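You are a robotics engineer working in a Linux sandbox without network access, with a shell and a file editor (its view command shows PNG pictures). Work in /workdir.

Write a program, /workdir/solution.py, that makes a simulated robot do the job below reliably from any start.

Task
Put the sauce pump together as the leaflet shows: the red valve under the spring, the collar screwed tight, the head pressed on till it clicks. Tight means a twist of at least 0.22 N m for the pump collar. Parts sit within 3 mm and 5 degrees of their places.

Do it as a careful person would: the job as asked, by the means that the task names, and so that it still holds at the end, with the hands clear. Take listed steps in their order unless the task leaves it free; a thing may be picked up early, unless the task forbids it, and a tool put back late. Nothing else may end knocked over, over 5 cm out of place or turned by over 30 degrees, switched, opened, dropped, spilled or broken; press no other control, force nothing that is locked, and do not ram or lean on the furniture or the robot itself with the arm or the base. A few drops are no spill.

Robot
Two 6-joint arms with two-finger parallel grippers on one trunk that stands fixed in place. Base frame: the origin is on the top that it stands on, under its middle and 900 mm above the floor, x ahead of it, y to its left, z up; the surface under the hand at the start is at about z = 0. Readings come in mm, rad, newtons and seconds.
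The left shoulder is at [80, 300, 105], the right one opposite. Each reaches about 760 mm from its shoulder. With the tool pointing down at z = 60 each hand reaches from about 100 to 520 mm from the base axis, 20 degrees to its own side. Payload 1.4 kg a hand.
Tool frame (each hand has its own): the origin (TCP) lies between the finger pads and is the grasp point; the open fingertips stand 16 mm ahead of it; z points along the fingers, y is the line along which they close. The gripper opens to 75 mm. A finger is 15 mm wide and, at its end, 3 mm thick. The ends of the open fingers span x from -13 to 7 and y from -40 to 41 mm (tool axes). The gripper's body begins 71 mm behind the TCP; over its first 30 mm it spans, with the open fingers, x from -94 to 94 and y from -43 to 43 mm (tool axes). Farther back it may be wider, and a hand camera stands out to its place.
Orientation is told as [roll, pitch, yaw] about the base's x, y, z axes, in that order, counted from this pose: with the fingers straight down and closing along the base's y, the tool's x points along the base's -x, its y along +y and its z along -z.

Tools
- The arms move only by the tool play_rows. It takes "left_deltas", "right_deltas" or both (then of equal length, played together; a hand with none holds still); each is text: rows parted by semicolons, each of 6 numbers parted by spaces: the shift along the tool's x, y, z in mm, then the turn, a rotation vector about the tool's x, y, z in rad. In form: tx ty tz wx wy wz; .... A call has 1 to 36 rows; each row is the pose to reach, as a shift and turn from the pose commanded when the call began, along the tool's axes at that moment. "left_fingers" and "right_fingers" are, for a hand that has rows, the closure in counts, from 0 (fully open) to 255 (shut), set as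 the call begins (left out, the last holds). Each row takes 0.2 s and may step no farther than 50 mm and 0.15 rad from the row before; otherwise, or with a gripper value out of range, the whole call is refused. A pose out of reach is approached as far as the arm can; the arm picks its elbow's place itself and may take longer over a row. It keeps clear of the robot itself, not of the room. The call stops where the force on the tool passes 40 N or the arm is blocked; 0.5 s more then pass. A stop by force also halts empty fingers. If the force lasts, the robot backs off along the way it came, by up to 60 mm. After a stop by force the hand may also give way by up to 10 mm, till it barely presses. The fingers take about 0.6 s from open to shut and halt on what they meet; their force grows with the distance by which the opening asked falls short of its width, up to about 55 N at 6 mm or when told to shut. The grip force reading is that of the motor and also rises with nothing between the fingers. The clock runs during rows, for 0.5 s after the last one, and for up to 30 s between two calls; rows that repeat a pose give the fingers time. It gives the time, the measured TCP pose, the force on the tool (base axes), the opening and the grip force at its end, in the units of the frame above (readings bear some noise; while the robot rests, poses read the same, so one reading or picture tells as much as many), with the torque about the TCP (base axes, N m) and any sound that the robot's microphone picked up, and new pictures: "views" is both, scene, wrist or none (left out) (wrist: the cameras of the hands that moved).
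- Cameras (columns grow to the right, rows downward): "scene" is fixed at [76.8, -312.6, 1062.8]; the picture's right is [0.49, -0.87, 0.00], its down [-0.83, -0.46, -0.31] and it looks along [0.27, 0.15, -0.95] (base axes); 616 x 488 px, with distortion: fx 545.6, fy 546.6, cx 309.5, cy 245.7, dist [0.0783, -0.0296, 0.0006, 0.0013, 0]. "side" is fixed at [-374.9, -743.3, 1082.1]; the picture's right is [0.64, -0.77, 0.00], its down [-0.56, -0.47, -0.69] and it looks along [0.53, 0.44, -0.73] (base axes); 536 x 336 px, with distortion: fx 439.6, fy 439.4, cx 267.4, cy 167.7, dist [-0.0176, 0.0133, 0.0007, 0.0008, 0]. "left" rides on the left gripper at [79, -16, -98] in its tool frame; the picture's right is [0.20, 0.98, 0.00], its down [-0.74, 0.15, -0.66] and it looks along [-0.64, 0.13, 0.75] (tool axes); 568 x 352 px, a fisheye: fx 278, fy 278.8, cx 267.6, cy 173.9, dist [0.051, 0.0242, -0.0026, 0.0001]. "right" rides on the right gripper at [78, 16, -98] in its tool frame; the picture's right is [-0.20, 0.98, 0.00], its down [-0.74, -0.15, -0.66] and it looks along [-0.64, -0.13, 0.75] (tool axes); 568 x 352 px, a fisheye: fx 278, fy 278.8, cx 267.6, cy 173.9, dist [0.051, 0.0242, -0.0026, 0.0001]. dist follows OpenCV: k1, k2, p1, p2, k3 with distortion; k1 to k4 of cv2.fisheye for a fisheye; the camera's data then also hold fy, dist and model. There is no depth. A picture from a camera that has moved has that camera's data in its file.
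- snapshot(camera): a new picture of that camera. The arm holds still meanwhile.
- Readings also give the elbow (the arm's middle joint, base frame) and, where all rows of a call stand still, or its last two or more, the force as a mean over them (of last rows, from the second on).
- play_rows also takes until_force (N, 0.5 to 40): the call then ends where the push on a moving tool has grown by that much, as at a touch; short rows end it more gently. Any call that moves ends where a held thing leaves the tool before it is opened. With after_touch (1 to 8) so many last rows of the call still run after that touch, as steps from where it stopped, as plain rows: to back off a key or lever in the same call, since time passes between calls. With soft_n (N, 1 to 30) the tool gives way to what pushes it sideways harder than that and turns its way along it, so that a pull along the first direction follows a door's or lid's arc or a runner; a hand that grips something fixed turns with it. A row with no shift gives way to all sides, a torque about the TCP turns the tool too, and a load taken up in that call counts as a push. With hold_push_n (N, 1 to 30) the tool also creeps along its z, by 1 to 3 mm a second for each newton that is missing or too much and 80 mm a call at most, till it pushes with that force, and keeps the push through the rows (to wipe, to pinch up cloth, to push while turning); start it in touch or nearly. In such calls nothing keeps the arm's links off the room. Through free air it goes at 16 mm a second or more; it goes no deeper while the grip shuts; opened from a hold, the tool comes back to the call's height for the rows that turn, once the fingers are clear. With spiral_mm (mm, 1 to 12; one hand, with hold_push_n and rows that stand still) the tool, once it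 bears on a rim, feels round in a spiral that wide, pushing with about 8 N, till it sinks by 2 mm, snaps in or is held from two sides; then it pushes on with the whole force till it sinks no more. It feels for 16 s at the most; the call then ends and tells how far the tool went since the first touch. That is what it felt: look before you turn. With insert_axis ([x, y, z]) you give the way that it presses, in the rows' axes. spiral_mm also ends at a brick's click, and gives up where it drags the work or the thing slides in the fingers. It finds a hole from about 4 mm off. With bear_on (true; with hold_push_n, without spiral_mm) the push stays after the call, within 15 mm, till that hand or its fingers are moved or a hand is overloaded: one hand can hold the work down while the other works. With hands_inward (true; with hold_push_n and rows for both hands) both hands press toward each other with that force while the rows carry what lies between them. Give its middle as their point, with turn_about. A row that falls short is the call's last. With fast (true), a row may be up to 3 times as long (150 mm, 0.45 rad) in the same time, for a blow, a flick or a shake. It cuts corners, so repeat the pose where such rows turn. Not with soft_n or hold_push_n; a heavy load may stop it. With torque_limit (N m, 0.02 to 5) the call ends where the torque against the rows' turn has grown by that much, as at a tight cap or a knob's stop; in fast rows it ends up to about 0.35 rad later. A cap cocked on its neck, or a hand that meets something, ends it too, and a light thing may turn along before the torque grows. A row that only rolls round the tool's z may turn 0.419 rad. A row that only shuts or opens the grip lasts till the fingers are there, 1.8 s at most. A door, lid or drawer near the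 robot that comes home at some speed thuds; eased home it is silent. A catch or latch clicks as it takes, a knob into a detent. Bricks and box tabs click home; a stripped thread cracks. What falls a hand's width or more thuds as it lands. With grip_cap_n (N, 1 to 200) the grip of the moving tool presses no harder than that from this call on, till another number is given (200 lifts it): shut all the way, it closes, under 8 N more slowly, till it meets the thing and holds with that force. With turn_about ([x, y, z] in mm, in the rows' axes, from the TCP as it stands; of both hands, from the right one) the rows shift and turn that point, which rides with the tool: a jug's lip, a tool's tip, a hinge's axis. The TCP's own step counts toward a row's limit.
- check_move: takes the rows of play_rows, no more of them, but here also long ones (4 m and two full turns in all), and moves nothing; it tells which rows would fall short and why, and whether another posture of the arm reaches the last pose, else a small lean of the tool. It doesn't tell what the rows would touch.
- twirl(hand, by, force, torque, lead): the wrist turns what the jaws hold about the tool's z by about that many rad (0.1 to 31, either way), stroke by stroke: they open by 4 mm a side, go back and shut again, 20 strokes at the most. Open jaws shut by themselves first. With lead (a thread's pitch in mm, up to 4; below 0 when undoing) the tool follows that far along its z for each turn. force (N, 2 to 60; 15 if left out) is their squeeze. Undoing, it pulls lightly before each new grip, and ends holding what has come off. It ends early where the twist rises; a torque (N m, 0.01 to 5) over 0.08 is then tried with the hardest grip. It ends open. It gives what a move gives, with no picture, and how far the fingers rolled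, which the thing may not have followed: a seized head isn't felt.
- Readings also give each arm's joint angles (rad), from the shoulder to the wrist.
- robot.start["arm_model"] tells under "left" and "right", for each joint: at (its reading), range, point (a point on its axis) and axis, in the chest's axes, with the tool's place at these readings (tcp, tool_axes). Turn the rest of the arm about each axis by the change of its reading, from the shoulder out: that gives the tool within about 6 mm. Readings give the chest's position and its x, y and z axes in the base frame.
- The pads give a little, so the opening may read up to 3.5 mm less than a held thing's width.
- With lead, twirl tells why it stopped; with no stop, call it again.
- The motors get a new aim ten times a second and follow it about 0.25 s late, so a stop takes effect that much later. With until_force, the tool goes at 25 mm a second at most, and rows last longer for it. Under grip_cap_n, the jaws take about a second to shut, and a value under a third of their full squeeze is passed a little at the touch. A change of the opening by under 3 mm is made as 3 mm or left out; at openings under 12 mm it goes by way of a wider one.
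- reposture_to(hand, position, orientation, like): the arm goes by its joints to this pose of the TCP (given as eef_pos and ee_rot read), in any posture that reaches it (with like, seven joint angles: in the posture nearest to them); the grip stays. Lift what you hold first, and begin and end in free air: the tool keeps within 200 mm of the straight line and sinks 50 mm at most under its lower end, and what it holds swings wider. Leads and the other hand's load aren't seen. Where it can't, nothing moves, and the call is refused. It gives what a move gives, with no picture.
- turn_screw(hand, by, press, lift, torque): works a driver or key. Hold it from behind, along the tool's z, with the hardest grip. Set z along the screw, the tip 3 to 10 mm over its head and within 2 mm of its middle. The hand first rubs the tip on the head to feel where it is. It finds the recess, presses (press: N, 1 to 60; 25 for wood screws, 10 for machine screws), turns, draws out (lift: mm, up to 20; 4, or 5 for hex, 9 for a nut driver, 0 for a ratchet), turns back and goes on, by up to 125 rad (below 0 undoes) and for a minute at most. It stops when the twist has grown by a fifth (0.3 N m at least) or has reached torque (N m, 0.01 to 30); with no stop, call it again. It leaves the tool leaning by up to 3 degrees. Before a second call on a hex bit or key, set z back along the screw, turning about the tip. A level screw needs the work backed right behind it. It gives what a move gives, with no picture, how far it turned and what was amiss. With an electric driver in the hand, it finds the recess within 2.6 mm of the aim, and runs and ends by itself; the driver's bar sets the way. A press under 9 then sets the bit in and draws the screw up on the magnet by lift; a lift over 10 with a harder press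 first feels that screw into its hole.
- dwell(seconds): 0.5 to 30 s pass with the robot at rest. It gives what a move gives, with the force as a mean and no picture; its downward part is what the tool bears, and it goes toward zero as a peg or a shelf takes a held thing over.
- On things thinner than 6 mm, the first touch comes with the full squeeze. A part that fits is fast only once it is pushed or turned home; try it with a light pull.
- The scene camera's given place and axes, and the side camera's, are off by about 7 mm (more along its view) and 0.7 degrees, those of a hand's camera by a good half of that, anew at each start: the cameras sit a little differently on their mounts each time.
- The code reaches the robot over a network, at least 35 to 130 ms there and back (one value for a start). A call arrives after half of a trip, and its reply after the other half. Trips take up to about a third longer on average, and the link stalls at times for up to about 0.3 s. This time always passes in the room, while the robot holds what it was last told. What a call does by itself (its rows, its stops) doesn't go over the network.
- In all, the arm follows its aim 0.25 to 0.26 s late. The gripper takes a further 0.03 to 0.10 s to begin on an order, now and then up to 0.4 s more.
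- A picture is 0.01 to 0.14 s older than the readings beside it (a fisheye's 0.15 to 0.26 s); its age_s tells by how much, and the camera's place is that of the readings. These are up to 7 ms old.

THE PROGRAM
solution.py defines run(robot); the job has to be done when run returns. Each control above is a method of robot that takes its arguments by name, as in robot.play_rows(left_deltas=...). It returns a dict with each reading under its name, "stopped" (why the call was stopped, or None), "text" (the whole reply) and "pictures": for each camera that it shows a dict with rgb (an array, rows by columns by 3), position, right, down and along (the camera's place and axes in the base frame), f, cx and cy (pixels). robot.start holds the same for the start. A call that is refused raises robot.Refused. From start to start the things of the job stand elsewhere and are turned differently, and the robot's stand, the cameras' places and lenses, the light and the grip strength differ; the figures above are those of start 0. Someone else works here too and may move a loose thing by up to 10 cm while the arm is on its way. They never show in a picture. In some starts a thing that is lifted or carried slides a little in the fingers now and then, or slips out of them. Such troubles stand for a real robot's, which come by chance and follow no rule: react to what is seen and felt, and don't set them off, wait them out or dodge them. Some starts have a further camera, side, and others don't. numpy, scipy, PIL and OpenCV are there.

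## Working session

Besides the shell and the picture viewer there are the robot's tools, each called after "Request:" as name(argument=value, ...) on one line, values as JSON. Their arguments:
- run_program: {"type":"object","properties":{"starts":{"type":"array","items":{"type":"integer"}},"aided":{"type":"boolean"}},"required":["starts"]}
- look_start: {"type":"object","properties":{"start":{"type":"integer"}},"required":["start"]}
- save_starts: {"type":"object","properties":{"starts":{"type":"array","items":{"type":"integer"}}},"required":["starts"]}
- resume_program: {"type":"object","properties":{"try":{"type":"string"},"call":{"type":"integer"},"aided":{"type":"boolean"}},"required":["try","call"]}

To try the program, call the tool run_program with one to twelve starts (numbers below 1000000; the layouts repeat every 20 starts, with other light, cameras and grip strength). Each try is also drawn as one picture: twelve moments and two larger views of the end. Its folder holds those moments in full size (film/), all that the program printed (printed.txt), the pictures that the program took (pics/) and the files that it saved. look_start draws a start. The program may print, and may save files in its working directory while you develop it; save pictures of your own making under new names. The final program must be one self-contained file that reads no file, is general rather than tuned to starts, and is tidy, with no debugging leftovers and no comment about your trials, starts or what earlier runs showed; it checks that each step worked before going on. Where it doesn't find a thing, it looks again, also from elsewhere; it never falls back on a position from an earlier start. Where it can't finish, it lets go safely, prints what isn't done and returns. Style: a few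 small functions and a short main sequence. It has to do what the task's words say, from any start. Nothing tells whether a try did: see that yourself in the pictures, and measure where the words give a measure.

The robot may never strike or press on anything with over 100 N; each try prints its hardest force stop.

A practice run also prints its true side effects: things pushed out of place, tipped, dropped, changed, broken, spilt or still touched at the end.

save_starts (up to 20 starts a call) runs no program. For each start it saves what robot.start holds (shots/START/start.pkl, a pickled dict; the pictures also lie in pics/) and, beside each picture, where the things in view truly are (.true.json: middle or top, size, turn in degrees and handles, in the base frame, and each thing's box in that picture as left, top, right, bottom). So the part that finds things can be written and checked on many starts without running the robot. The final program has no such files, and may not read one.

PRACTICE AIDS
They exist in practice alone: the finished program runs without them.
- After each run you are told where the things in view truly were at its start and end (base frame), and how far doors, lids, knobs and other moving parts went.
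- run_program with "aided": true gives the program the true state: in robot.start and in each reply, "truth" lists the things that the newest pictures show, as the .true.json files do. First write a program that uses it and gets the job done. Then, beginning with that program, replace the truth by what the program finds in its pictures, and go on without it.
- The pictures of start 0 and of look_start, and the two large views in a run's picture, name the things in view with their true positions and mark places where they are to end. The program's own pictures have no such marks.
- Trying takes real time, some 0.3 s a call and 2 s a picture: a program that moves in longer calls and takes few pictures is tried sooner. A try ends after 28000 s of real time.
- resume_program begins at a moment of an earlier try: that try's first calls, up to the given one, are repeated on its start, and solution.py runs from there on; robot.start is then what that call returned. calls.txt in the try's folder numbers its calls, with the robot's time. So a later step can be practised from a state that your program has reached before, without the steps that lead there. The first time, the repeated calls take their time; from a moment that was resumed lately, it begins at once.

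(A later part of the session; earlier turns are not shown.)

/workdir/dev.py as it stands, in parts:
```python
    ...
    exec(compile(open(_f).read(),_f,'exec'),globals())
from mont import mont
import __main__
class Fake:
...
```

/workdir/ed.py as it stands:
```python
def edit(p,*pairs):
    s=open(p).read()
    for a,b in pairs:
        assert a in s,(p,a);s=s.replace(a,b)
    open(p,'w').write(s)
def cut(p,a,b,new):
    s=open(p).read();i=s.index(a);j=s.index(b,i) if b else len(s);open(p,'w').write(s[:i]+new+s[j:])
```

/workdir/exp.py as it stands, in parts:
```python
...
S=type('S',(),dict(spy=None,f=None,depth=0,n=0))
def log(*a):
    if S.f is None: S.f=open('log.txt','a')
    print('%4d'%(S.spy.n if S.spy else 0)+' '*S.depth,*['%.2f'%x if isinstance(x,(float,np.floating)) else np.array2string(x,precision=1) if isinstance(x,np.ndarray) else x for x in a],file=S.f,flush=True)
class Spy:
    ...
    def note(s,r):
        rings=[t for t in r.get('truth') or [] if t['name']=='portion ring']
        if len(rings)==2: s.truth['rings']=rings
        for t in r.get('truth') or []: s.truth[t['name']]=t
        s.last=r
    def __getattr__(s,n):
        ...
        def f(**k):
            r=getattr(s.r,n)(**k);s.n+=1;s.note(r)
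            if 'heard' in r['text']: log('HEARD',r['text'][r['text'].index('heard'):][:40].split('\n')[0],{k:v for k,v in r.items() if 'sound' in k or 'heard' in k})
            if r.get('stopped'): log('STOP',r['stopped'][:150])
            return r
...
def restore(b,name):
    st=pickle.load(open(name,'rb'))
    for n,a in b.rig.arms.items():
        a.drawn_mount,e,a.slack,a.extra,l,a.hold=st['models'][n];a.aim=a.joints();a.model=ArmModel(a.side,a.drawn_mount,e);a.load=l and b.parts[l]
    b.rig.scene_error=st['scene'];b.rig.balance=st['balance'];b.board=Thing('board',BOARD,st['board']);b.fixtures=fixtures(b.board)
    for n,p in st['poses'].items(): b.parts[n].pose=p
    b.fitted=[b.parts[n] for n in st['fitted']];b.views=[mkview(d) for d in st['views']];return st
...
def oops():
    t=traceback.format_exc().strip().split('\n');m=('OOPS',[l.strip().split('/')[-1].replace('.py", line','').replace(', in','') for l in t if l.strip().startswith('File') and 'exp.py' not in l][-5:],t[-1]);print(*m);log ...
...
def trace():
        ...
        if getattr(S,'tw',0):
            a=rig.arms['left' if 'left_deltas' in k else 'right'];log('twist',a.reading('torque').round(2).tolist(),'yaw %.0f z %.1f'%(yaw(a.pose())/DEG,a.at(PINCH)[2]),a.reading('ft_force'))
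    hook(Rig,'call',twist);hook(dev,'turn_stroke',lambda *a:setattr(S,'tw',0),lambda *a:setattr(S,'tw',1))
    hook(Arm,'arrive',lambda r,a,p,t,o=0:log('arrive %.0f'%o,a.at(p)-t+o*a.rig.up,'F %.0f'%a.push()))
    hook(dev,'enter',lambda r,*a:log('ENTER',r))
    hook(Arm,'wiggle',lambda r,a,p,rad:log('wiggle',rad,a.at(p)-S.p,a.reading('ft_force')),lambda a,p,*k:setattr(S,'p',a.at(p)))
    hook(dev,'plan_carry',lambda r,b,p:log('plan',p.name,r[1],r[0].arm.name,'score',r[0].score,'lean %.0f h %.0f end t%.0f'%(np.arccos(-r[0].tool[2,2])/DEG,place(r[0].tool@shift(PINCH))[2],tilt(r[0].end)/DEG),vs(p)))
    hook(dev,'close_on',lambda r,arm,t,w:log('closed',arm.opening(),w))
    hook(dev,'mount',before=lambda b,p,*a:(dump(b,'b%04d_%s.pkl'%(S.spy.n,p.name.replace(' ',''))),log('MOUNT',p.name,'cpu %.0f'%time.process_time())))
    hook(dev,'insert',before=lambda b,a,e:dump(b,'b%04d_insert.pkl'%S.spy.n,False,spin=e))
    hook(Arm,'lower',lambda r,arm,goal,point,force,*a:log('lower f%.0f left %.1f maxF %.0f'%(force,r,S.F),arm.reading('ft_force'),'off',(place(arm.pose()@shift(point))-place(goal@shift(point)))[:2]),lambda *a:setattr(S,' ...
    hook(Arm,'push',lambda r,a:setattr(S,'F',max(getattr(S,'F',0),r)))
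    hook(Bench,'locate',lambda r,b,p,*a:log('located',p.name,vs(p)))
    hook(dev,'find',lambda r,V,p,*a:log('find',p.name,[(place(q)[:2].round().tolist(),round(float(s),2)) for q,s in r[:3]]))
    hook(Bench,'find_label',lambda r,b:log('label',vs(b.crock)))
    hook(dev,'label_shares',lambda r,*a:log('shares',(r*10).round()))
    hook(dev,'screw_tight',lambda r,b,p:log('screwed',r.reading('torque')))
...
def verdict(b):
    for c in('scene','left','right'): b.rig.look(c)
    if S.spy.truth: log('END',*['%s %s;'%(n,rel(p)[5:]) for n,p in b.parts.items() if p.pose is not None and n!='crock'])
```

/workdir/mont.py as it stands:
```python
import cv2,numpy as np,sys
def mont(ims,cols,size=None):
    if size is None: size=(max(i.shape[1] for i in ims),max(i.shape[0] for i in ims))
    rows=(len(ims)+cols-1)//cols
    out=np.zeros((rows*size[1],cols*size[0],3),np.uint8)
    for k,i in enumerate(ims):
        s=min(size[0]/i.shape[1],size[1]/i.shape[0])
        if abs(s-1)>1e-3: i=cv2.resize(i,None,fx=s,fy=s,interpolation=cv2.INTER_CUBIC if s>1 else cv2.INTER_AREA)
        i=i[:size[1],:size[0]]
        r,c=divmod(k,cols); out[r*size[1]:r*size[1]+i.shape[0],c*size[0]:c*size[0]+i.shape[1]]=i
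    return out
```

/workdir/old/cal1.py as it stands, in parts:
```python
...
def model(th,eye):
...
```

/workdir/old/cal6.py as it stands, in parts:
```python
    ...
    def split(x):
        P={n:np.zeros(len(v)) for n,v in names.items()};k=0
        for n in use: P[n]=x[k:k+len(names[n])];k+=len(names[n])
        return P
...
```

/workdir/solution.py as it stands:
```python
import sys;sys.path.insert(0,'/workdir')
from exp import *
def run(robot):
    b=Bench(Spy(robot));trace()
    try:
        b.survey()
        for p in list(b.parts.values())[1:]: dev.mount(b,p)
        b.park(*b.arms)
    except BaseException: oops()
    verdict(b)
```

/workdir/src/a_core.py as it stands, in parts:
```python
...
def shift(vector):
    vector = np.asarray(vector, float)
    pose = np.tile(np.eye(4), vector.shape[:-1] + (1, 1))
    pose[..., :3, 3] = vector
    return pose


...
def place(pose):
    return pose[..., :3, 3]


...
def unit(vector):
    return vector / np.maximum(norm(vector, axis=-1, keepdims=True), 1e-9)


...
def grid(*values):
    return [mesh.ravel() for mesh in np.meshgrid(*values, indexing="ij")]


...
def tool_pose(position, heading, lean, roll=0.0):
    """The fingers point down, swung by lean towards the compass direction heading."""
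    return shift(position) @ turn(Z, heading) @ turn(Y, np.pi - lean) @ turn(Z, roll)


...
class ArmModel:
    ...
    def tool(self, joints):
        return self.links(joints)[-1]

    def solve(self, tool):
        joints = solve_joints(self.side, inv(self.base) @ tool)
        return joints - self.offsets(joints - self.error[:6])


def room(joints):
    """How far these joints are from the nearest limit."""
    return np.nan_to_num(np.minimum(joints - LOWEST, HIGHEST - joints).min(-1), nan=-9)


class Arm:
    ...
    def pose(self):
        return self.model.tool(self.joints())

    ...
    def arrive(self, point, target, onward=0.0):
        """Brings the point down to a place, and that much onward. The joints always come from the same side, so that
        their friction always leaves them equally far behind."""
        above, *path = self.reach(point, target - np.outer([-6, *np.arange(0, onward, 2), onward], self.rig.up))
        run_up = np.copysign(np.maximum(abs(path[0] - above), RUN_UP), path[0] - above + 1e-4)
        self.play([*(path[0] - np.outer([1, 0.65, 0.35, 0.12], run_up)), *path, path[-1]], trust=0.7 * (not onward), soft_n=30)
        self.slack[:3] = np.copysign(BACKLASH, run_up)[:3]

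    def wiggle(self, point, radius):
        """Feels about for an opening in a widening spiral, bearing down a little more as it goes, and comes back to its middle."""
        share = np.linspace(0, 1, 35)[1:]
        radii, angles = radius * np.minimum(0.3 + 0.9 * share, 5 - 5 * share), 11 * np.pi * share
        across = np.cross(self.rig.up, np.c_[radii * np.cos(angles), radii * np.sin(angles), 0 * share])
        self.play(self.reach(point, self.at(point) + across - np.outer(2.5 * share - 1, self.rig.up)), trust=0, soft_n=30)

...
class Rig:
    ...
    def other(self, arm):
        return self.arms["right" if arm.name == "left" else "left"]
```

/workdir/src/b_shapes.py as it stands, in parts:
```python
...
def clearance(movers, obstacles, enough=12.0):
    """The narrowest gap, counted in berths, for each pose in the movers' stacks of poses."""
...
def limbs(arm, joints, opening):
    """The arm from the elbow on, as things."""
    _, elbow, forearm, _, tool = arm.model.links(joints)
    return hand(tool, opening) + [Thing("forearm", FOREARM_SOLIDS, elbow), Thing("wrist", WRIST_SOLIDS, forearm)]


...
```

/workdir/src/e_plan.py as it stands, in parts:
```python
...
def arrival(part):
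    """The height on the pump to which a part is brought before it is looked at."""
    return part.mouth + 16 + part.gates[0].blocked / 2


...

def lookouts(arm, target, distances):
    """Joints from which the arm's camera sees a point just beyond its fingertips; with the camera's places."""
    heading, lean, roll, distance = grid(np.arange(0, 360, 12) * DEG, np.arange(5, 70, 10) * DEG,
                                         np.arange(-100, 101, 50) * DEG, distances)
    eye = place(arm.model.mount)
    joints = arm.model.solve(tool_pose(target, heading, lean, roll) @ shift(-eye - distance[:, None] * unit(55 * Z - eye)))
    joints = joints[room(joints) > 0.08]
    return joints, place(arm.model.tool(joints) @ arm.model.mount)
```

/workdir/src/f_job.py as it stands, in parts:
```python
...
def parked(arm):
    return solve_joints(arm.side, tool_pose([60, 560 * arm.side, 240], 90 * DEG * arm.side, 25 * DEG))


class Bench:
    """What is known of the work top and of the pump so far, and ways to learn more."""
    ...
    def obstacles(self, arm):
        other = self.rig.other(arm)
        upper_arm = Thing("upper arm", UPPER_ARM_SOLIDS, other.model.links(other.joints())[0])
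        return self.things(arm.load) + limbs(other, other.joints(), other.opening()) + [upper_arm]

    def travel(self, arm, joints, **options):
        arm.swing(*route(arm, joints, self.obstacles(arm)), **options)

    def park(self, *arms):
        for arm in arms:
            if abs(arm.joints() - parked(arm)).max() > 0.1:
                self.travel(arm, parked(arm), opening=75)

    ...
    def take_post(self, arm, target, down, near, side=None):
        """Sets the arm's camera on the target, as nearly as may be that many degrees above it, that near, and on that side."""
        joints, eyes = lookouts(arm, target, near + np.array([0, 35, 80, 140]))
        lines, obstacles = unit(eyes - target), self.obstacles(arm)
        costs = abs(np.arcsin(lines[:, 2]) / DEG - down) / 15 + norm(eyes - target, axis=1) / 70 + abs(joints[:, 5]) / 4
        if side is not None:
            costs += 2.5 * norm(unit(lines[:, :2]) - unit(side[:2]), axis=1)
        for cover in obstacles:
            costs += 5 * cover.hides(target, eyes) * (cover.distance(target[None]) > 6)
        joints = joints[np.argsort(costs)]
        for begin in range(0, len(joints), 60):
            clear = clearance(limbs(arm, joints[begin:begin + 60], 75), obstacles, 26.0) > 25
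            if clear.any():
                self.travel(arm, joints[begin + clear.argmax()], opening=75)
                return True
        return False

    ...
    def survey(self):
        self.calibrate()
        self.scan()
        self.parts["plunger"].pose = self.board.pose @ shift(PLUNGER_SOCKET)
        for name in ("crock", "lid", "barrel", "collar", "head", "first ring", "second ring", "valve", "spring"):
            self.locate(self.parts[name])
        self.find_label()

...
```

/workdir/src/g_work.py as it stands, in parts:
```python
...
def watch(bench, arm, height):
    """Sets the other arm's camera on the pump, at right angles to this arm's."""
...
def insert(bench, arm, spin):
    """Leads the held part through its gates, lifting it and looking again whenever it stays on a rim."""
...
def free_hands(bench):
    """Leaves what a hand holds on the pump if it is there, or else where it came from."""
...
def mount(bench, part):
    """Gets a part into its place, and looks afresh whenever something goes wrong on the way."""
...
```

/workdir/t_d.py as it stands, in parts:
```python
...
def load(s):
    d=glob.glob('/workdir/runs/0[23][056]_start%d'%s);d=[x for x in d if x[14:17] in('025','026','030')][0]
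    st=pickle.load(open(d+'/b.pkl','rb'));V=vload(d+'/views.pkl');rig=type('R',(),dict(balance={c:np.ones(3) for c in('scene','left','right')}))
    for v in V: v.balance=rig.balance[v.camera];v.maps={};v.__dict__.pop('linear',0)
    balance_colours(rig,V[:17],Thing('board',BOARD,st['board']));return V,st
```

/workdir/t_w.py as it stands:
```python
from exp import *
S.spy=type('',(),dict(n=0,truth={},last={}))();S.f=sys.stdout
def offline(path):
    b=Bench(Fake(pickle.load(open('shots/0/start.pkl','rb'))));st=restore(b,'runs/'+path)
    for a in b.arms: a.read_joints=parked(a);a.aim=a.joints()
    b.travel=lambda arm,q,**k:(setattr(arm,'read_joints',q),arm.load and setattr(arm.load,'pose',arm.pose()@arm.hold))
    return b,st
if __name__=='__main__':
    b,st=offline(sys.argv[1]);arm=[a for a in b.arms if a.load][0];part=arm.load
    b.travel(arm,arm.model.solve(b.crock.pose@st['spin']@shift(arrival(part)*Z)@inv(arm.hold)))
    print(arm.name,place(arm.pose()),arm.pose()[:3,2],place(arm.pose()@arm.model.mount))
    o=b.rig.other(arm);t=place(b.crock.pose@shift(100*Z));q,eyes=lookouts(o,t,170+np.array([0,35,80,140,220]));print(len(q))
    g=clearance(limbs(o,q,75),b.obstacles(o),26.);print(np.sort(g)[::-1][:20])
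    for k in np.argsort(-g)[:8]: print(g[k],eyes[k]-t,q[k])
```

```bash
cd /workdir; cat >> t_w.py <<'E'
    for ob in b.obstacles(o):
        g=clearance(limbs(o,q,75),[ob],26.);print(ob.name,(g<25).sum(),(g<10).sum(),end='; ')
    heading,lean,roll,distance=grid(np.arange(0,360,12)*DEG,np.arange(5,90,10)*DEG,np.arange(-150,181,30)*DEG,[170,205,250,310,390.])
    eye=place(o.model.mount);q=o.model.solve(tool_pose(t,heading,lean,roll)@shift(-eye-distance[:,None]*unit(55*Z-eye)));k=room(q)>.08;q=q[k];eyes=place(o.model.tool(q)@o.model.mount)
    g=clearance(limbs(o,q,75),b.obstacles(o),26.);print('\n',len(q),(g>25).sum(),(g>12).sum())
    for i in np.nonzero(g>25)[0][::8]: print(eyes[i]-t,q[i],'roll %.0f lean %.0f'%(roll[k][i]/DEG,lean[k][i]/DEG))
E
python t_w.py 039_start112/b0071_insert.pkl | tail -n +12
```

```text
top 0 0; board 0 0; behind 0 0; sockets 0 0; feet 55 20; crock 60 5; lid 131 124; barrel 0 0; valve 0 0; spring 0 0; plunger 0 0; collar 0 0; first ring 0 0; second ring 0 0; head 0 0; finger 133 107; finger 135 135; palm 135 135; body 135 134; forearm 39 22; wrist 127 111; upper arm 0 0; 
 223 0 0
```

```bash
cd /workdir; cat >> t_w.py <<'E'
    print('----')
    for i in (0,50,120,200):
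        print(eyes[i]-t,place(o.model.tool(q[i])),q[i])
        print('   ',[(m.name,ob.name,int(c[0])) for m in limbs(o,q[i:i+1],75) for ob in b.obstacles(o) for c in [clearance([m],[ob],26.)] if c[0]<25])
E
python t_w.py 039_start112/b0071_insert.pkl | sed -n '/----/,$p' | cut -c1-400
```

```text
----
[-52.11 -76.33 142.68] [ 169.33 -202.68  162.05] [ 1.11 -0.49  2.08  1.42  1.79 -0.45]
    [('finger', 'lid', 7), ('finger', 'finger', -5), ('finger', 'palm', -10), ('finger', 'body', 8), ('finger', 'lid', 10), ('finger', 'finger', -6), ('finger', 'palm', -8), ('finger', 'body', 17), ('palm', 'finger', -1), ('palm', 'finger', -4), ('palm', 'palm', -12), ('palm', 'body', -11), ('body', 'finger', 24), ('body', 'finger', 6), ('body', 'palm', 0), ('body', 'body', -25), ('body', 'forearm
[-55.    59.07 149.62] [ 170.65 -212.61  161.84] [ 0.29 -0.76  2.19  1.44  1.52  1.46]
    [('finger', 'lid', 10), ('finger', 'finger', -5), ('finger', 'palm', 0), ('finger', 'body', 20), ('finger', 'lid', 5), ('finger', 'finger', -3), ('finger', 'palm', 12), ('palm', 'finger', -4), ('palm', 'finger', -4), ('palm', 'palm', -12), ('palm', 'body', -5), ('body', 'finger', 10), ('body', 'finger', 10), ('body', 'palm', -7), ('body', 'body', -24), ('body', 'wrist', -5), ('wrist', 'palm', 
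[ -14.23 -104.58  133.27] [ 172.88 -212.4   162.34] [ 0.92 -0.66  2.14  1.4   1.57 -0.95]
    [('finger', 'lid', 6), ('finger', 'finger', -5), ('finger', 'palm', -3), ('finger', 'body', 17), ('finger', 'lid', 8), ('finger', 'finger', -7), ('finger', 'palm', -12), ('finger', 'body', 6), ('palm', 'finger', -4), ('palm', 'finger', -4), ('palm', 'palm', -12), ('palm', 'body', -11), ('palm', 'wrist', 18), ('body', 'finger', 14), ('body', 'finger', 14), ('body', 'palm', -12), ('body', 'body'
[ -89.19 -113.44   89.87] [ 174.95 -231.55  155.59] [-0.02 -0.66  2.2   1.4   0.97 -0.67]
    [('finger', 'lid', 6), ('finger', 'finger', 11), ('finger', 'finger', -4), ('finger', 'palm', -12), ('finger', 'body', 2), ('finger', 'crock', 11), ('finger', 'lid', -1), ('palm', 'finger', 0), ('palm', 'finger', 0), ('palm', 'palm', -11), ('palm', 'body', -4), ('body', 'feet', 15), ('body', 'finger', 6), ('body', 'finger', 22), ('body', 'palm', -6), ('body', 'body', 5), ('body', 'wrist', 21)]
```

```bash
cd /workdir; cat > p1.py <<'E'
from ed import *
cut('src/e_plan.py',"def lookouts(",None,'''def lookouts(arm, target, distances, aside):
    """Joints from which the arm's camera sees a point just beyond its fingertips, or that far to their side; with the camera's places."""
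    heading, lean, roll, distance = grid(np.arange(0, 360, 12) * DEG, np.arange(5, 70, 10) * DEG,
                                         np.arange(-100, 101, 50) * DEG, distances)
    eye = place(arm.model.mount)
    joints = arm.model.solve(tool_pose(target, heading, lean, roll) @ shift(-eye - distance[:, None] * unit(55 * Z + aside * Y - eye)))
    joints = joints[room(joints) > 0.08]
    return joints, place(arm.model.tool(joints) @ arm.model.mount)
''')
edit('src/f_job.py',("""        joints, eyes = lookouts(arm, target, near + np.array([0, 35, 80, 140]))
""","""        options = [lookouts(arm, target, near + np.array([0, 35, 80, 140]), aside) for aside in (0, -150, 150)]
        joints, eyes = map(np.concatenate, zip(*options))
"""),("""        if side is not None:
""","""        costs[len(options[0][0]):] += 2
        if side is not None:
"""))
E
PYTHONPATH=. python p1.py; cat > t_w.py <<'E'
from exp import *
S.spy=type('',(),dict(n=0,truth={},last={}))();S.f=sys.stdout
def offline(path):
    b=Bench(Fake(pickle.load(open('shots/0/start.pkl','rb'))));st=restore(b,'runs/'+path)
    for a in b.arms: a.read_joints=parked(a);a.aim=a.joints()
    b.travel=lambda arm,q,**k:(setattr(arm,'read_joints',q),arm.load and setattr(arm.load,'pose',arm.pose()@arm.hold))
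    return b,st
if __name__=='__main__':
  for f in sys.argv[1:]:
    b,st=offline(f[5:]);arm=[a for a in b.arms if a.load][0];part=arm.load
    b.travel(arm,arm.model.solve(b.crock.pose@st['spin']@shift(arrival(part)*Z)@inv(arm.hold)));t0=time.time()
    o=b.rig.other(arm);t=place(b.crock.pose@shift(part.mouth*Z));watch(b,arm,part.mouth)
    e=[place(a.pose()@a.model.mount)-t for a in(arm,o)];c=inv(o.pose()@o.model.mount)@shift(t)
    print(f[5:],part.name,arm.name,'dist %.0f down %.0f angle %.0f'%(norm(e[1]),np.arcsin(unit(e[1])[2])/DEG,np.arccos(unit(e[0][:2])@unit(e[1][:2]))/DEG),'img %.0f %.0f'%tuple(np.arctan2(c[:2,3],c[2,3])/DEG),'%.1fs'%(time.time()-t0))
E
python t_w.py runs/039_start1{12,01,05}/b*_insert.pkl
```

```text
039_start112/b0071_insert.pkl lid left dist 206 down 15 angle 143 img 45 -23 0.1s
039_start101/b0089_insert.pkl lid right dist 250 down 18 angle 128 img 1 -13 0.1s
039_start101/b0134_insert.pkl barrel left dist 250 down 32 angle 98 img -0 -14 0.1s
039_start101/b0304_insert.pkl valve left dist 250 down 29 angle 87 img -0 -14 0.1s
039_start101/b0359_insert.pkl spring left dist 250 down 32 angle 91 img -1 -14 0.1s
039_start101/b0475_insert.pkl spring right dist 250 down 33 angle 87 img 1 -13 0.1s
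039_start101/b0572_insert.pkl plunger right dist 250 down 33 angle 95 img 1 -13 0.1s
039_start101/b0628_insert.pkl collar right dist 250 down 20 angle 89 img 1 -13 0.1s
039_start105/b0075_insert.pkl lid right dist 250 down 11 angle 87 img 1 -13 0.1s
039_start105/b0115_insert.pkl barrel right dist 250 down 28 angle 90 img 1 -14 0.1s
039_start105/b0196_insert.pkl valve right dist 250 down 29 angle 93 img 1 -13 0.1s
039_start105/b0257_insert.pkl spring right dist 250 down 33 angle 77 img 1 -13 0.1s
039_start105/b0435_insert.pkl plunger right dist 249 down 28 angle 91 img 1 -13 0.1s
039_start105/b0504_insert.pkl collar right dist 249 down 20 angle 86 img 1 -14 0.1s
```

```bash
cd /workdir; cat src/d_calib.py; cat t_prof.py; grep -h "MOUNT lid" runs/039*/log.txt runs/038*/log.txt| tr '\n' ';'; awk '{print $1,$2}' runs/039_start101/calls.txt | sed -n '36,82p' | tr '\n' ';'
```

```text
# ---------------------------------------------------------------- calibration

# Looks over the top for the left arm, mirrored for the right: x, y, z, then heading, lean and roll in degrees.
LOOKS = [(250, 280, 230, 0, 35, 0), (370, 330, 200, -35, 30, 0), (380, 120, 250, -10, 40, 25),
         (260, 60, 170, -60, 15, 0), (330, -60, 190, -30, 35, -25), (270, 170, 220, 10, 50, 0),
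         (340, 180, 160, -55, 25, 30), (300, 40, 240, -10, 35, -30)]
# Straight edges of a finger in the tool's frame, y counted from its inner face: start, end, outward direction.
FINGER_EDGES = np.array([[(5.94, 2.6, 14.53), (6.57, 6.93, -12.85), Y], [(6.57, 6.93, -12.85), (7.23, 16.75, -38), Y],
                         [(5.94, 0, 14.53), (5.94, 2.6, 14.53), Z], [(-6.11, 0, 14.53), (-18.63, 0, 0.53), -Y],
                         [(-18.63, 0, 0.53), (-57.09, 2.13, -45), -Y]])
ARM_SPREAD = np.array([0.01, 0.012, 0.012, 0.04, 0.04, 0.04, 2.5, 2.5, 3.5, 0.004, 0.004, 0.004, 0.003, 2, 2, 1.2])
SCENE_SPREAD = np.array([7, 7, 15, 0.01, 0.01, 0.01])
STRAY_SPREAD = np.array([0.05, 0.1, 0.1, 0.1, 0.1, 0.1]) * DEG
BOARD_SPREAD = np.array([30, 30, 0.01, 1e-5, 1e-5, 0.05])


def finger_edge_errors(arm, views):
    """Finds the open fingers in an arm's pictures; returns their pixel errors as a function of the mount's error."""
    grey = np.quantile([view.picture["rgb"].mean(2) for view in views], 0.7, axis=0)
    image = cv2.GaussianBlur(np.minimum(grey / 255, 0.7) ** 2.2, (0, 0), 0.7).astype(np.float32)
    edges = [(start + share * (end - start) + views[0].hands[arm.name][1] / 2 * Y, outwards, unit(end - start))
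             for start, end, outwards in FINGER_EDGES for share in np.linspace(0.15, 0.85, 2 + int(norm(end - start) / 4))]
    points, outwards, along = np.moveaxis(np.concatenate([edges, np.array(edges) * [1, -1, 1]]), 1, 0)
    mount_error = np.zeros(6)
    for spread in (12, 8, 5, 3, 2, 1.5):
        pixels, normals = pixels_across(views[0], points, outwards, along, arm.drawn_mount @ from_row(mount_error))
        offsets = np.arange(-2.5 * spread - 1, 2.5 * spread + 1.1, 0.5)
        profiles = sample(image, pixels[:, None] + offsets[:, None] * normals[:, None])
        found, strength = strongest_step(np.gradient(profiles, axis=1), offsets, spread)
        weights = np.minimum(strength / 0.01, 1) * 3 / spread

        def errors(error, pixels=pixels, normals=normals, found=found, weights=weights):
            moved = views[0].project(points, arm.drawn_mount @ from_row(error)) - pixels
            return weights * ((moved * normals).sum(1) - found)

        mount_error = ARM_SPREAD[6:12] * robust_step(lambda x: errors(x * ARM_SPREAD[6:12]), mount_error / ARM_SPREAD[6:12])
    return errors


def rim_errors(view, board, spread):
    """Finds the board's rim within about spread mm; returns its pixel errors as a function of board's and camera's pose."""
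    reach = max(1.5, spread * view.picture["f"] / norm(place(board.pose) - place(view.pose)))
    offsets = np.arange(-2 * reach - 2, 2 * reach + 2.1, 0.5)
    edges = find_edges(view, board, [], offsets)
    found, strength = strongest_step(edges.signs, offsets, reach)
    return lambda pose, camera: ramp(strength, 0.1, 0.5) / reach * (edges.moves(view, pose, camera) - found)


def match_features(views):
    """Indices of two views and the two rays, for each feature that both of them show."""
    sift, features, matches = cv2.SIFT_create(contrastThreshold=0.015), [], []
    for view in views:
        brightest = np.max([other.picture["rgb"].mean(2) for other in views if other.camera == view.camera], axis=0)
        beside_fingers = cv2.erode((brightest > 110).astype(np.uint8), np.ones((11, 11)))
        grey = cv2.cvtColor(view.picture["rgb"], cv2.COLOR_RGB2GRAY)
        spots, codes = sift.detectAndCompute(grey, None if view.camera == "scene" else beside_fingers)
        features.append((view.rays(cv2.KeyPoint_convert(spots) - 0.25), np.sqrt(codes / codes.sum(1, keepdims=True))))
    for i, j in itertools.combinations(range(len(views)), 2):
        distance = 1 - features[i][1] @ features[j][1].T
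        partner, nearest = distance.argmin(1), np.partition(distance, 1, axis=1)
        clear = (nearest[:, 0] < 0.6 * nearest[:, 1]) & (distance.argmin(0)[partner] == np.arange(len(partner)))
        matches += [(i, j, features[i][0][k], features[j][0][partner[k]]) for k in np.nonzero(clear)[0]]
    return [np.array(column) for column in zip(*matches)]


def ray_errors(cameras, matches):
    """For each matched feature: by how many pixels its two rays miss each other."""
    first, second, u, v = matches
    u, v = np.einsum("nab,nb->na", cameras[first, :3, :3], u), np.einsum("nab,nb->na", cameras[second, :3, :3], v)
    base = place(cameras[second]) - place(cameras[first])
    a, b = np.cross(base, u), np.cross(base, v)
    return 278 * (a * v).sum(1) / np.sqrt((a * a).sum(1) + (b * b).sum(1))


def calibrate(rig, views, board):
    """Finds the errors of arms and cameras that make all pictures agree; corrects the views and the board."""
    spreads = [ARM_SPREAD, ARM_SPREAD, SCENE_SPREAD, BOARD_SPREAD, np.tile(STRAY_SPREAD, len(views))]
    fingers = [finger_edge_errors(arm, [view for view in views if view.camera == name]) for name, arm in rig.arms.items()]
    matches, first_board = match_features(views), board.pose
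    joints = {name: np.array([view.joints[name] for view in views]) for name in rig.arms}
    drawn = np.array([camera_pose(view.picture) for view in views])

    def state(scaled):
        *arms, scene, moved, stray = np.split(scaled * np.concatenate(spreads), np.cumsum([len(s) for s in spreads[:-1]]))
        models = {name: ArmModel(arm.side, arm.drawn_mount, error) for (name, arm), error in zip(rig.arms.items(), arms)}
        poses = {name: model.tool(joints[name] + stray.reshape(-1, 6)) @ model.mount for name, model in models.items()}
        poses["scene"] = drawn @ from_row(scene)
        cameras = np.array([poses[view.camera][k] for k, view in enumerate(views)])
        return models, scene, cameras, first_board @ from_row(moved)

    def residuals(scaled):
        models, _, cameras, board_pose = state(scaled)
        mounts = [errors(model.error[6:12]) for errors, model in zip(fingers, models.values())]
        edges = [errors(board_pose, camera) for errors, camera in zip(rims, cameras)]
        return np.concatenate([ray_errors(cameras, matches) / tolerance, *mounts, *edges])

    scaled = np.zeros(sum(map(len, spreads)))
    for tolerance, edge_spread in ((30, 0), (12, 0), (5, 0), (2.5, 0), (2, 8), (2, 4), (1.5, 2), (1.5, 1)):
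        rims = [rim_errors(view, board, edge_spread) for view in views if edge_spread]
        scaled = robust_step(residuals, scaled)
        models, rig.scene_error, cameras, board.pose = state(scaled)
        for view, camera in zip(views, cameras):
            view.pose = camera
            view.hands = {name: (model.tool(view.joints[name]), view.hands[name][1]) for name, model in models.items()}
    for name, arm in rig.arms.items():
        arm.model = models[name]


def balance_colours(rig, views, board):
    """Sets each camera's gains so that the board looks the same to all."""
    points = apply(board.pose, np.transpose(grid(np.arange(-120, 121, 8), np.arange(-300, 301, 8), [BOARD_TOP])))
    for camera, gains in rig.balance.items():
        colours = np.vstack([sample(blur(view.picture["rgb"], 1), view.project(points[shown(view, points, [])]))
                             for view in views if view.camera == camera])
        gains[:] = BOARD_COLOUR / np.median(colours[colours[:, 2] > 1.15 * colours[:, 0] + 3], axis=0)
    for view in views:
        view.maps.clear()
from dev import *
ims={}
for run,s in [('005',1),('005',3)]:
    L=pickle.load(open(f'runs/{run}_start{s}/log.pkl','rb'))
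    rig,V=replay(L,lambda r:'scene' in r['pictures'] or 'left_eef_pos' in r)
    C=[v for v in V if v.camera=='left'][:10]+[v for v in V if v.camera=='right'][:10]+V[:1]
    board=find_board(V[0]);calibrate(rig,C,board)
    for v in V:
        if v not in C: v.hands={n:(a.model.tool(v.joints[n]),75) for n,a in rig.arms.items()};v.pose=v.hands[v.camera][0]@rig.arms[v.camera].model.mount
    th={t['name']:t for r in L for t in r['truth'] if t.get('tilt')==0}
    crock=Thing('c',[slab(112,112,10,0,100)],shift([*th['sauce crock']['centre'][:2],12])@turn(Z,th['sauce crock']['yaw']*DEG))
    for n,z in(('crock lid',30),('pump barrel',90),('foot valve',20),('return spring',35),('pump plunger',35),('pump plunger',85),('portion ring',20),('pump collar',25),('pump head',25)):
        if n not in th: continue
        c=np.r_[th[n]['centre'][:2],z]
        W=[v for v in V[1:] if shown(v,c+np.array([[0,0,0],[0,15,0],[0,-15,0],[0,0,20],[0,0,-15]]),[crock]).all()]
        if W:
            v=min(W,key=lambda v:norm(place(v.pose)-c)+1.0*(v.pose[2,3]-z));ims.setdefault((n,z),[]).append((norm(place(v.pose)-c),rectify(v,c,(30,30),7)))
cv2.imwrite('v/a.png',mont([min(x,key=lambda y:y[0])[1] for x in ims.values()]+[max(ims[k],key=lambda y:y[0])[1] for k in(('crock lid',30),('pump plunger',85),('pump barrel',90))],4))
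  56 MOUNT lid cpu 133;  81 MOUNT lid cpu 177; 246 MOUNT lid cpu 316;  52 MOUNT lid cpu 58;  64 MOUNT lid cpu 139;  69 MOUNT lid cpu 137;  56 MOUNT lid cpu 135;  67 MOUNT lid cpu 161;  59 MOUNT lid cpu 135;  57 MOUNT lid cpu 126;  63 MOUNT lid cpu 153;  52 MOUNT lid cpu 46;  67 MOUNT lid cpu 81;  70 MOUNT lid cpu 94;  52 MOUNT lid cpu 56;  67 MOUNT lid cpu 82;  70 MOUNT lid cpu 92;  57 MOUNT lid cpu 53;36 74.0;37 80.0;38 90.7;39 95.7;40 95.8;41 98.0;42 98.1;43 100.7;44 100.8;45 108.8;46 109.8;47 114.3;48 114.5;49 117.0;50 117.1;51 119.1;52 119.3;53 125.3;54 141.8;55 141.9;56 148.4;57 154.9;58 155.0;59 191.5;60 220.8;61 223.2;62 241.0;63 242.1;64 247.9;65 248.3;66 254.8;67 255.8;68 263.3;69 263.7;70 301.5;71 304.2;72 311.4;73 311.7;74 345.6;75 346.6;76 350.3;77 350.6;78 366.2;79 367.0;80 371.7;81 401.8;82 418.9;
```

```bash
cd /workdir; cat > src/h_main.py <<'E'
# ---------------------------------------------------------------- the job

def stand_clear(bench):
    """Lets go of whatever is held and takes the hands away, as far as that can be done."""
    for step in (lambda: free_hands(bench), *(lambda arm=arm: bench.park(arm) for arm in bench.arms)):
        try:
            step()
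        except Trouble as trouble:
            print(f"The hands may not be clear, as {trouble}.")


def run(robot):
    bench = Bench(robot)
    steps = list(bench.parts.values())[1:]
    try:
        bench.survey()
        for part in steps:
            mount(bench, part)
        print("The pump is together.")
    except Trouble as trouble:
        print(f"Stopping, as {trouble}. Not done: {', '.join(part.name for part in steps if part not in bench.fitted)}.")
    stand_clear(bench)
E
cat > p1.py <<'E'
from ed import *
edit('dev.py',("from mont import mont","cv2.setNumThreads(0)\nfrom mont import mont"))
edit('exp.py',("            r=getattr(s.r,n)(**k);s.n+=1;s.note(r)\n","            if s.last['time_s']>getattr(S,'until',1e9): S.until=1e9;raise KeyboardInterrupt('out of time')\n            r=getattr(s.r,n)(**k);s.n+=1;s.note(r)\n"),
("if 'heard' in r['text']: log('HEARD',r['text'][r['text'].index('heard'):][:40].split('\\n')[0],{k:v for k,v in r.items() if 'sound' in k or 'heard' in k})",
 "if any(w in r['text'] for w in('heard','sound','click','thud','crack')): log('HEARD',[l[:80] for l in r['text'].split('\\n') if any(w in l for w in('heard','sound','click','thud','crack'))],{k:v for k,v in r.items() if 'sound' in k or 'heard' in k})"),
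("'cpu %.0f'%time.process_time()","'cpu %.0f t %.0f'%(time.process_time(),S.spy.last['time_s'])"))
E
PYTHONPATH=. python p1.py; cat > old/drive.py <<'E'
import sys;sys.path.insert(0,'/workdir')
from exp import *
def run(robot):
    b=Bench(Spy(robot));trace();S.until=1700;S.most=3
    try:
        b.survey()
        for p in list(b.parts.values())[1:]: dev.mount(b,p)
        log('DONE t %.0f'%S.spy.last['time_s']);b.park(*b.arms)
    except BaseException: oops()
    verdict(b)
E
cp old/drive.py solution.py; grep -h HEARD runs/0[23]*/log.txt runs/020*/printed.txt | head -5; grep -rh -i "click" runs/02[08]*/printed.txt | head -3 | cut -c1-300; python -c "
from exp import *
import t_w
b,st=t_w.offline('039_start101/b0089_insert.pkl');a=b.rig.arms['right']
b.travel(a,a.model.solve(b.crock.pose@st['spin']@shift(arrival(a.load)*Z)@inv(a.hold)));a.aim=a.joints()
def call(c,**k): print(k['right_deltas'].replace(';','\n')[:900]);return dict(stopped=None)
b.rig.call=call;p=place(a.hold)
a.arrive(p,a.at(p)+[1,0,0],7);a.wiggle(p,3.5)
"
```

```text
7.5077 -0.3685 -6.9178 0.0229 0.0082 0.0231
2.8714 -0.3179 -1.4085 0.0050 0.0023 0.0087
1.1859 -0.0564 0.8401 -0.0025 -0.0000 0.0035
-0.1064 0.1611 2.5558 -0.0082 -0.0018 -0.0004
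-0.7806 0.2804 3.4482 -0.0112 -0.0027 -0.0025
-1.5546 0.1951 5.3292 -0.0172 -0.0043 -0.0050
-2.3291 0.1101 7.2112 -0.0233 -0.0060 -0.0076
-3.1041 0.0252 9.0943 -0.0293 -0.0076 -0.0101
-3.4918 -0.0172 10.0363 -0.0323 -0.0084 -0.0114
-3.4918 -0.0172 10.0363 -0.0323 -0.0084 -0.0114
2.4015 1.2045 -10.6854 0.0339 0.0085 0.0089
3.6178 3.0723 -10.0921 0.0314 0.0085 0.0138
4.7094 2.4012 -8.9356 0.0281 0.0081 0.0167
5.5022 1.5355 -7.8423 0.0250 0.0077 0.0184
4.2914 -0.6321 -8.2613 0.0271 0.0075 0.0134
2.6804 -0.6778 -8.3765 0.0273 0.0070 0.0084
1.8515 0.7196 -10.4318 0.0332 0.0081 0.0069
2.8751 3.1330 -9.9186 0.0308 0.0081 0.0116
4.1430 4.0416 -8.9782 0.0275 0.0079 0.0160
5.6562 2.0298 -7.2927 0.0231 0.0073 0.0192
4.7317 -0.6676 -7.5868 0.0250 0.0072 0.0146
3.1766 -1.9204 -8.1579 0.0272 0.0070 0.0091
1.4400 0.0810 -10.1202 0.0324 0.0077 0.0052
1.2799 2.4529 -10.1036 0.0315 0.0076 0.0062
3.6464 4.5529 -9.0275 0.0274 0.0078 0.0148
5.6513 2.6579 -6.8114 0.0213 0.0070 0.0196
6.3048 0.2614 -6.4374 0.0212 0.0070 0.0200
3.5328 -2.4046 -7.5162 0.0254 0.0067 0.0099
1.2048 -0.6706 -9.7348 0.0314 0.0073 0.0040
0.2030 1.8990 -10.0709 0.0315 0.0072 0.0025
2.8723 4.8953 -8.8666 0.0267
```

```bash
cd /workdir; wc -l src/*.py; cat solution.py; ls runs | tail -20
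```

```text
  445 src/a_core.py
  243 src/b_shapes.py
  250 src/c_see.py
  117 src/d_calib.py
  182 src/e_plan.py
  184 src/f_job.py
  345 src/g_work.py
   22 src/h_main.py
 1788 total
import sys;sys.path.insert(0,'/workdir')
from exp import *
def run(robot):
    b=Bench(Spy(robot));trace();S.until=1700;S.most=3
    try:
        b.survey()
        for p in list(b.parts.values())[1:]: dev.mount(b,p)
        log('DONE t %.0f'%S.spy.last['time_s']);b.park(*b.arms)
    except BaseException: oops()
    verdict(b)
037_start78
037_start79
038_start66
038_start78
038_start79
038_start86
038_start98
038_start99
039_start100
039_start101
039_start102
039_start103
039_start104
039_start105
039_start106
039_start107
039_start112
039_start113
039_start118
039_start119
```

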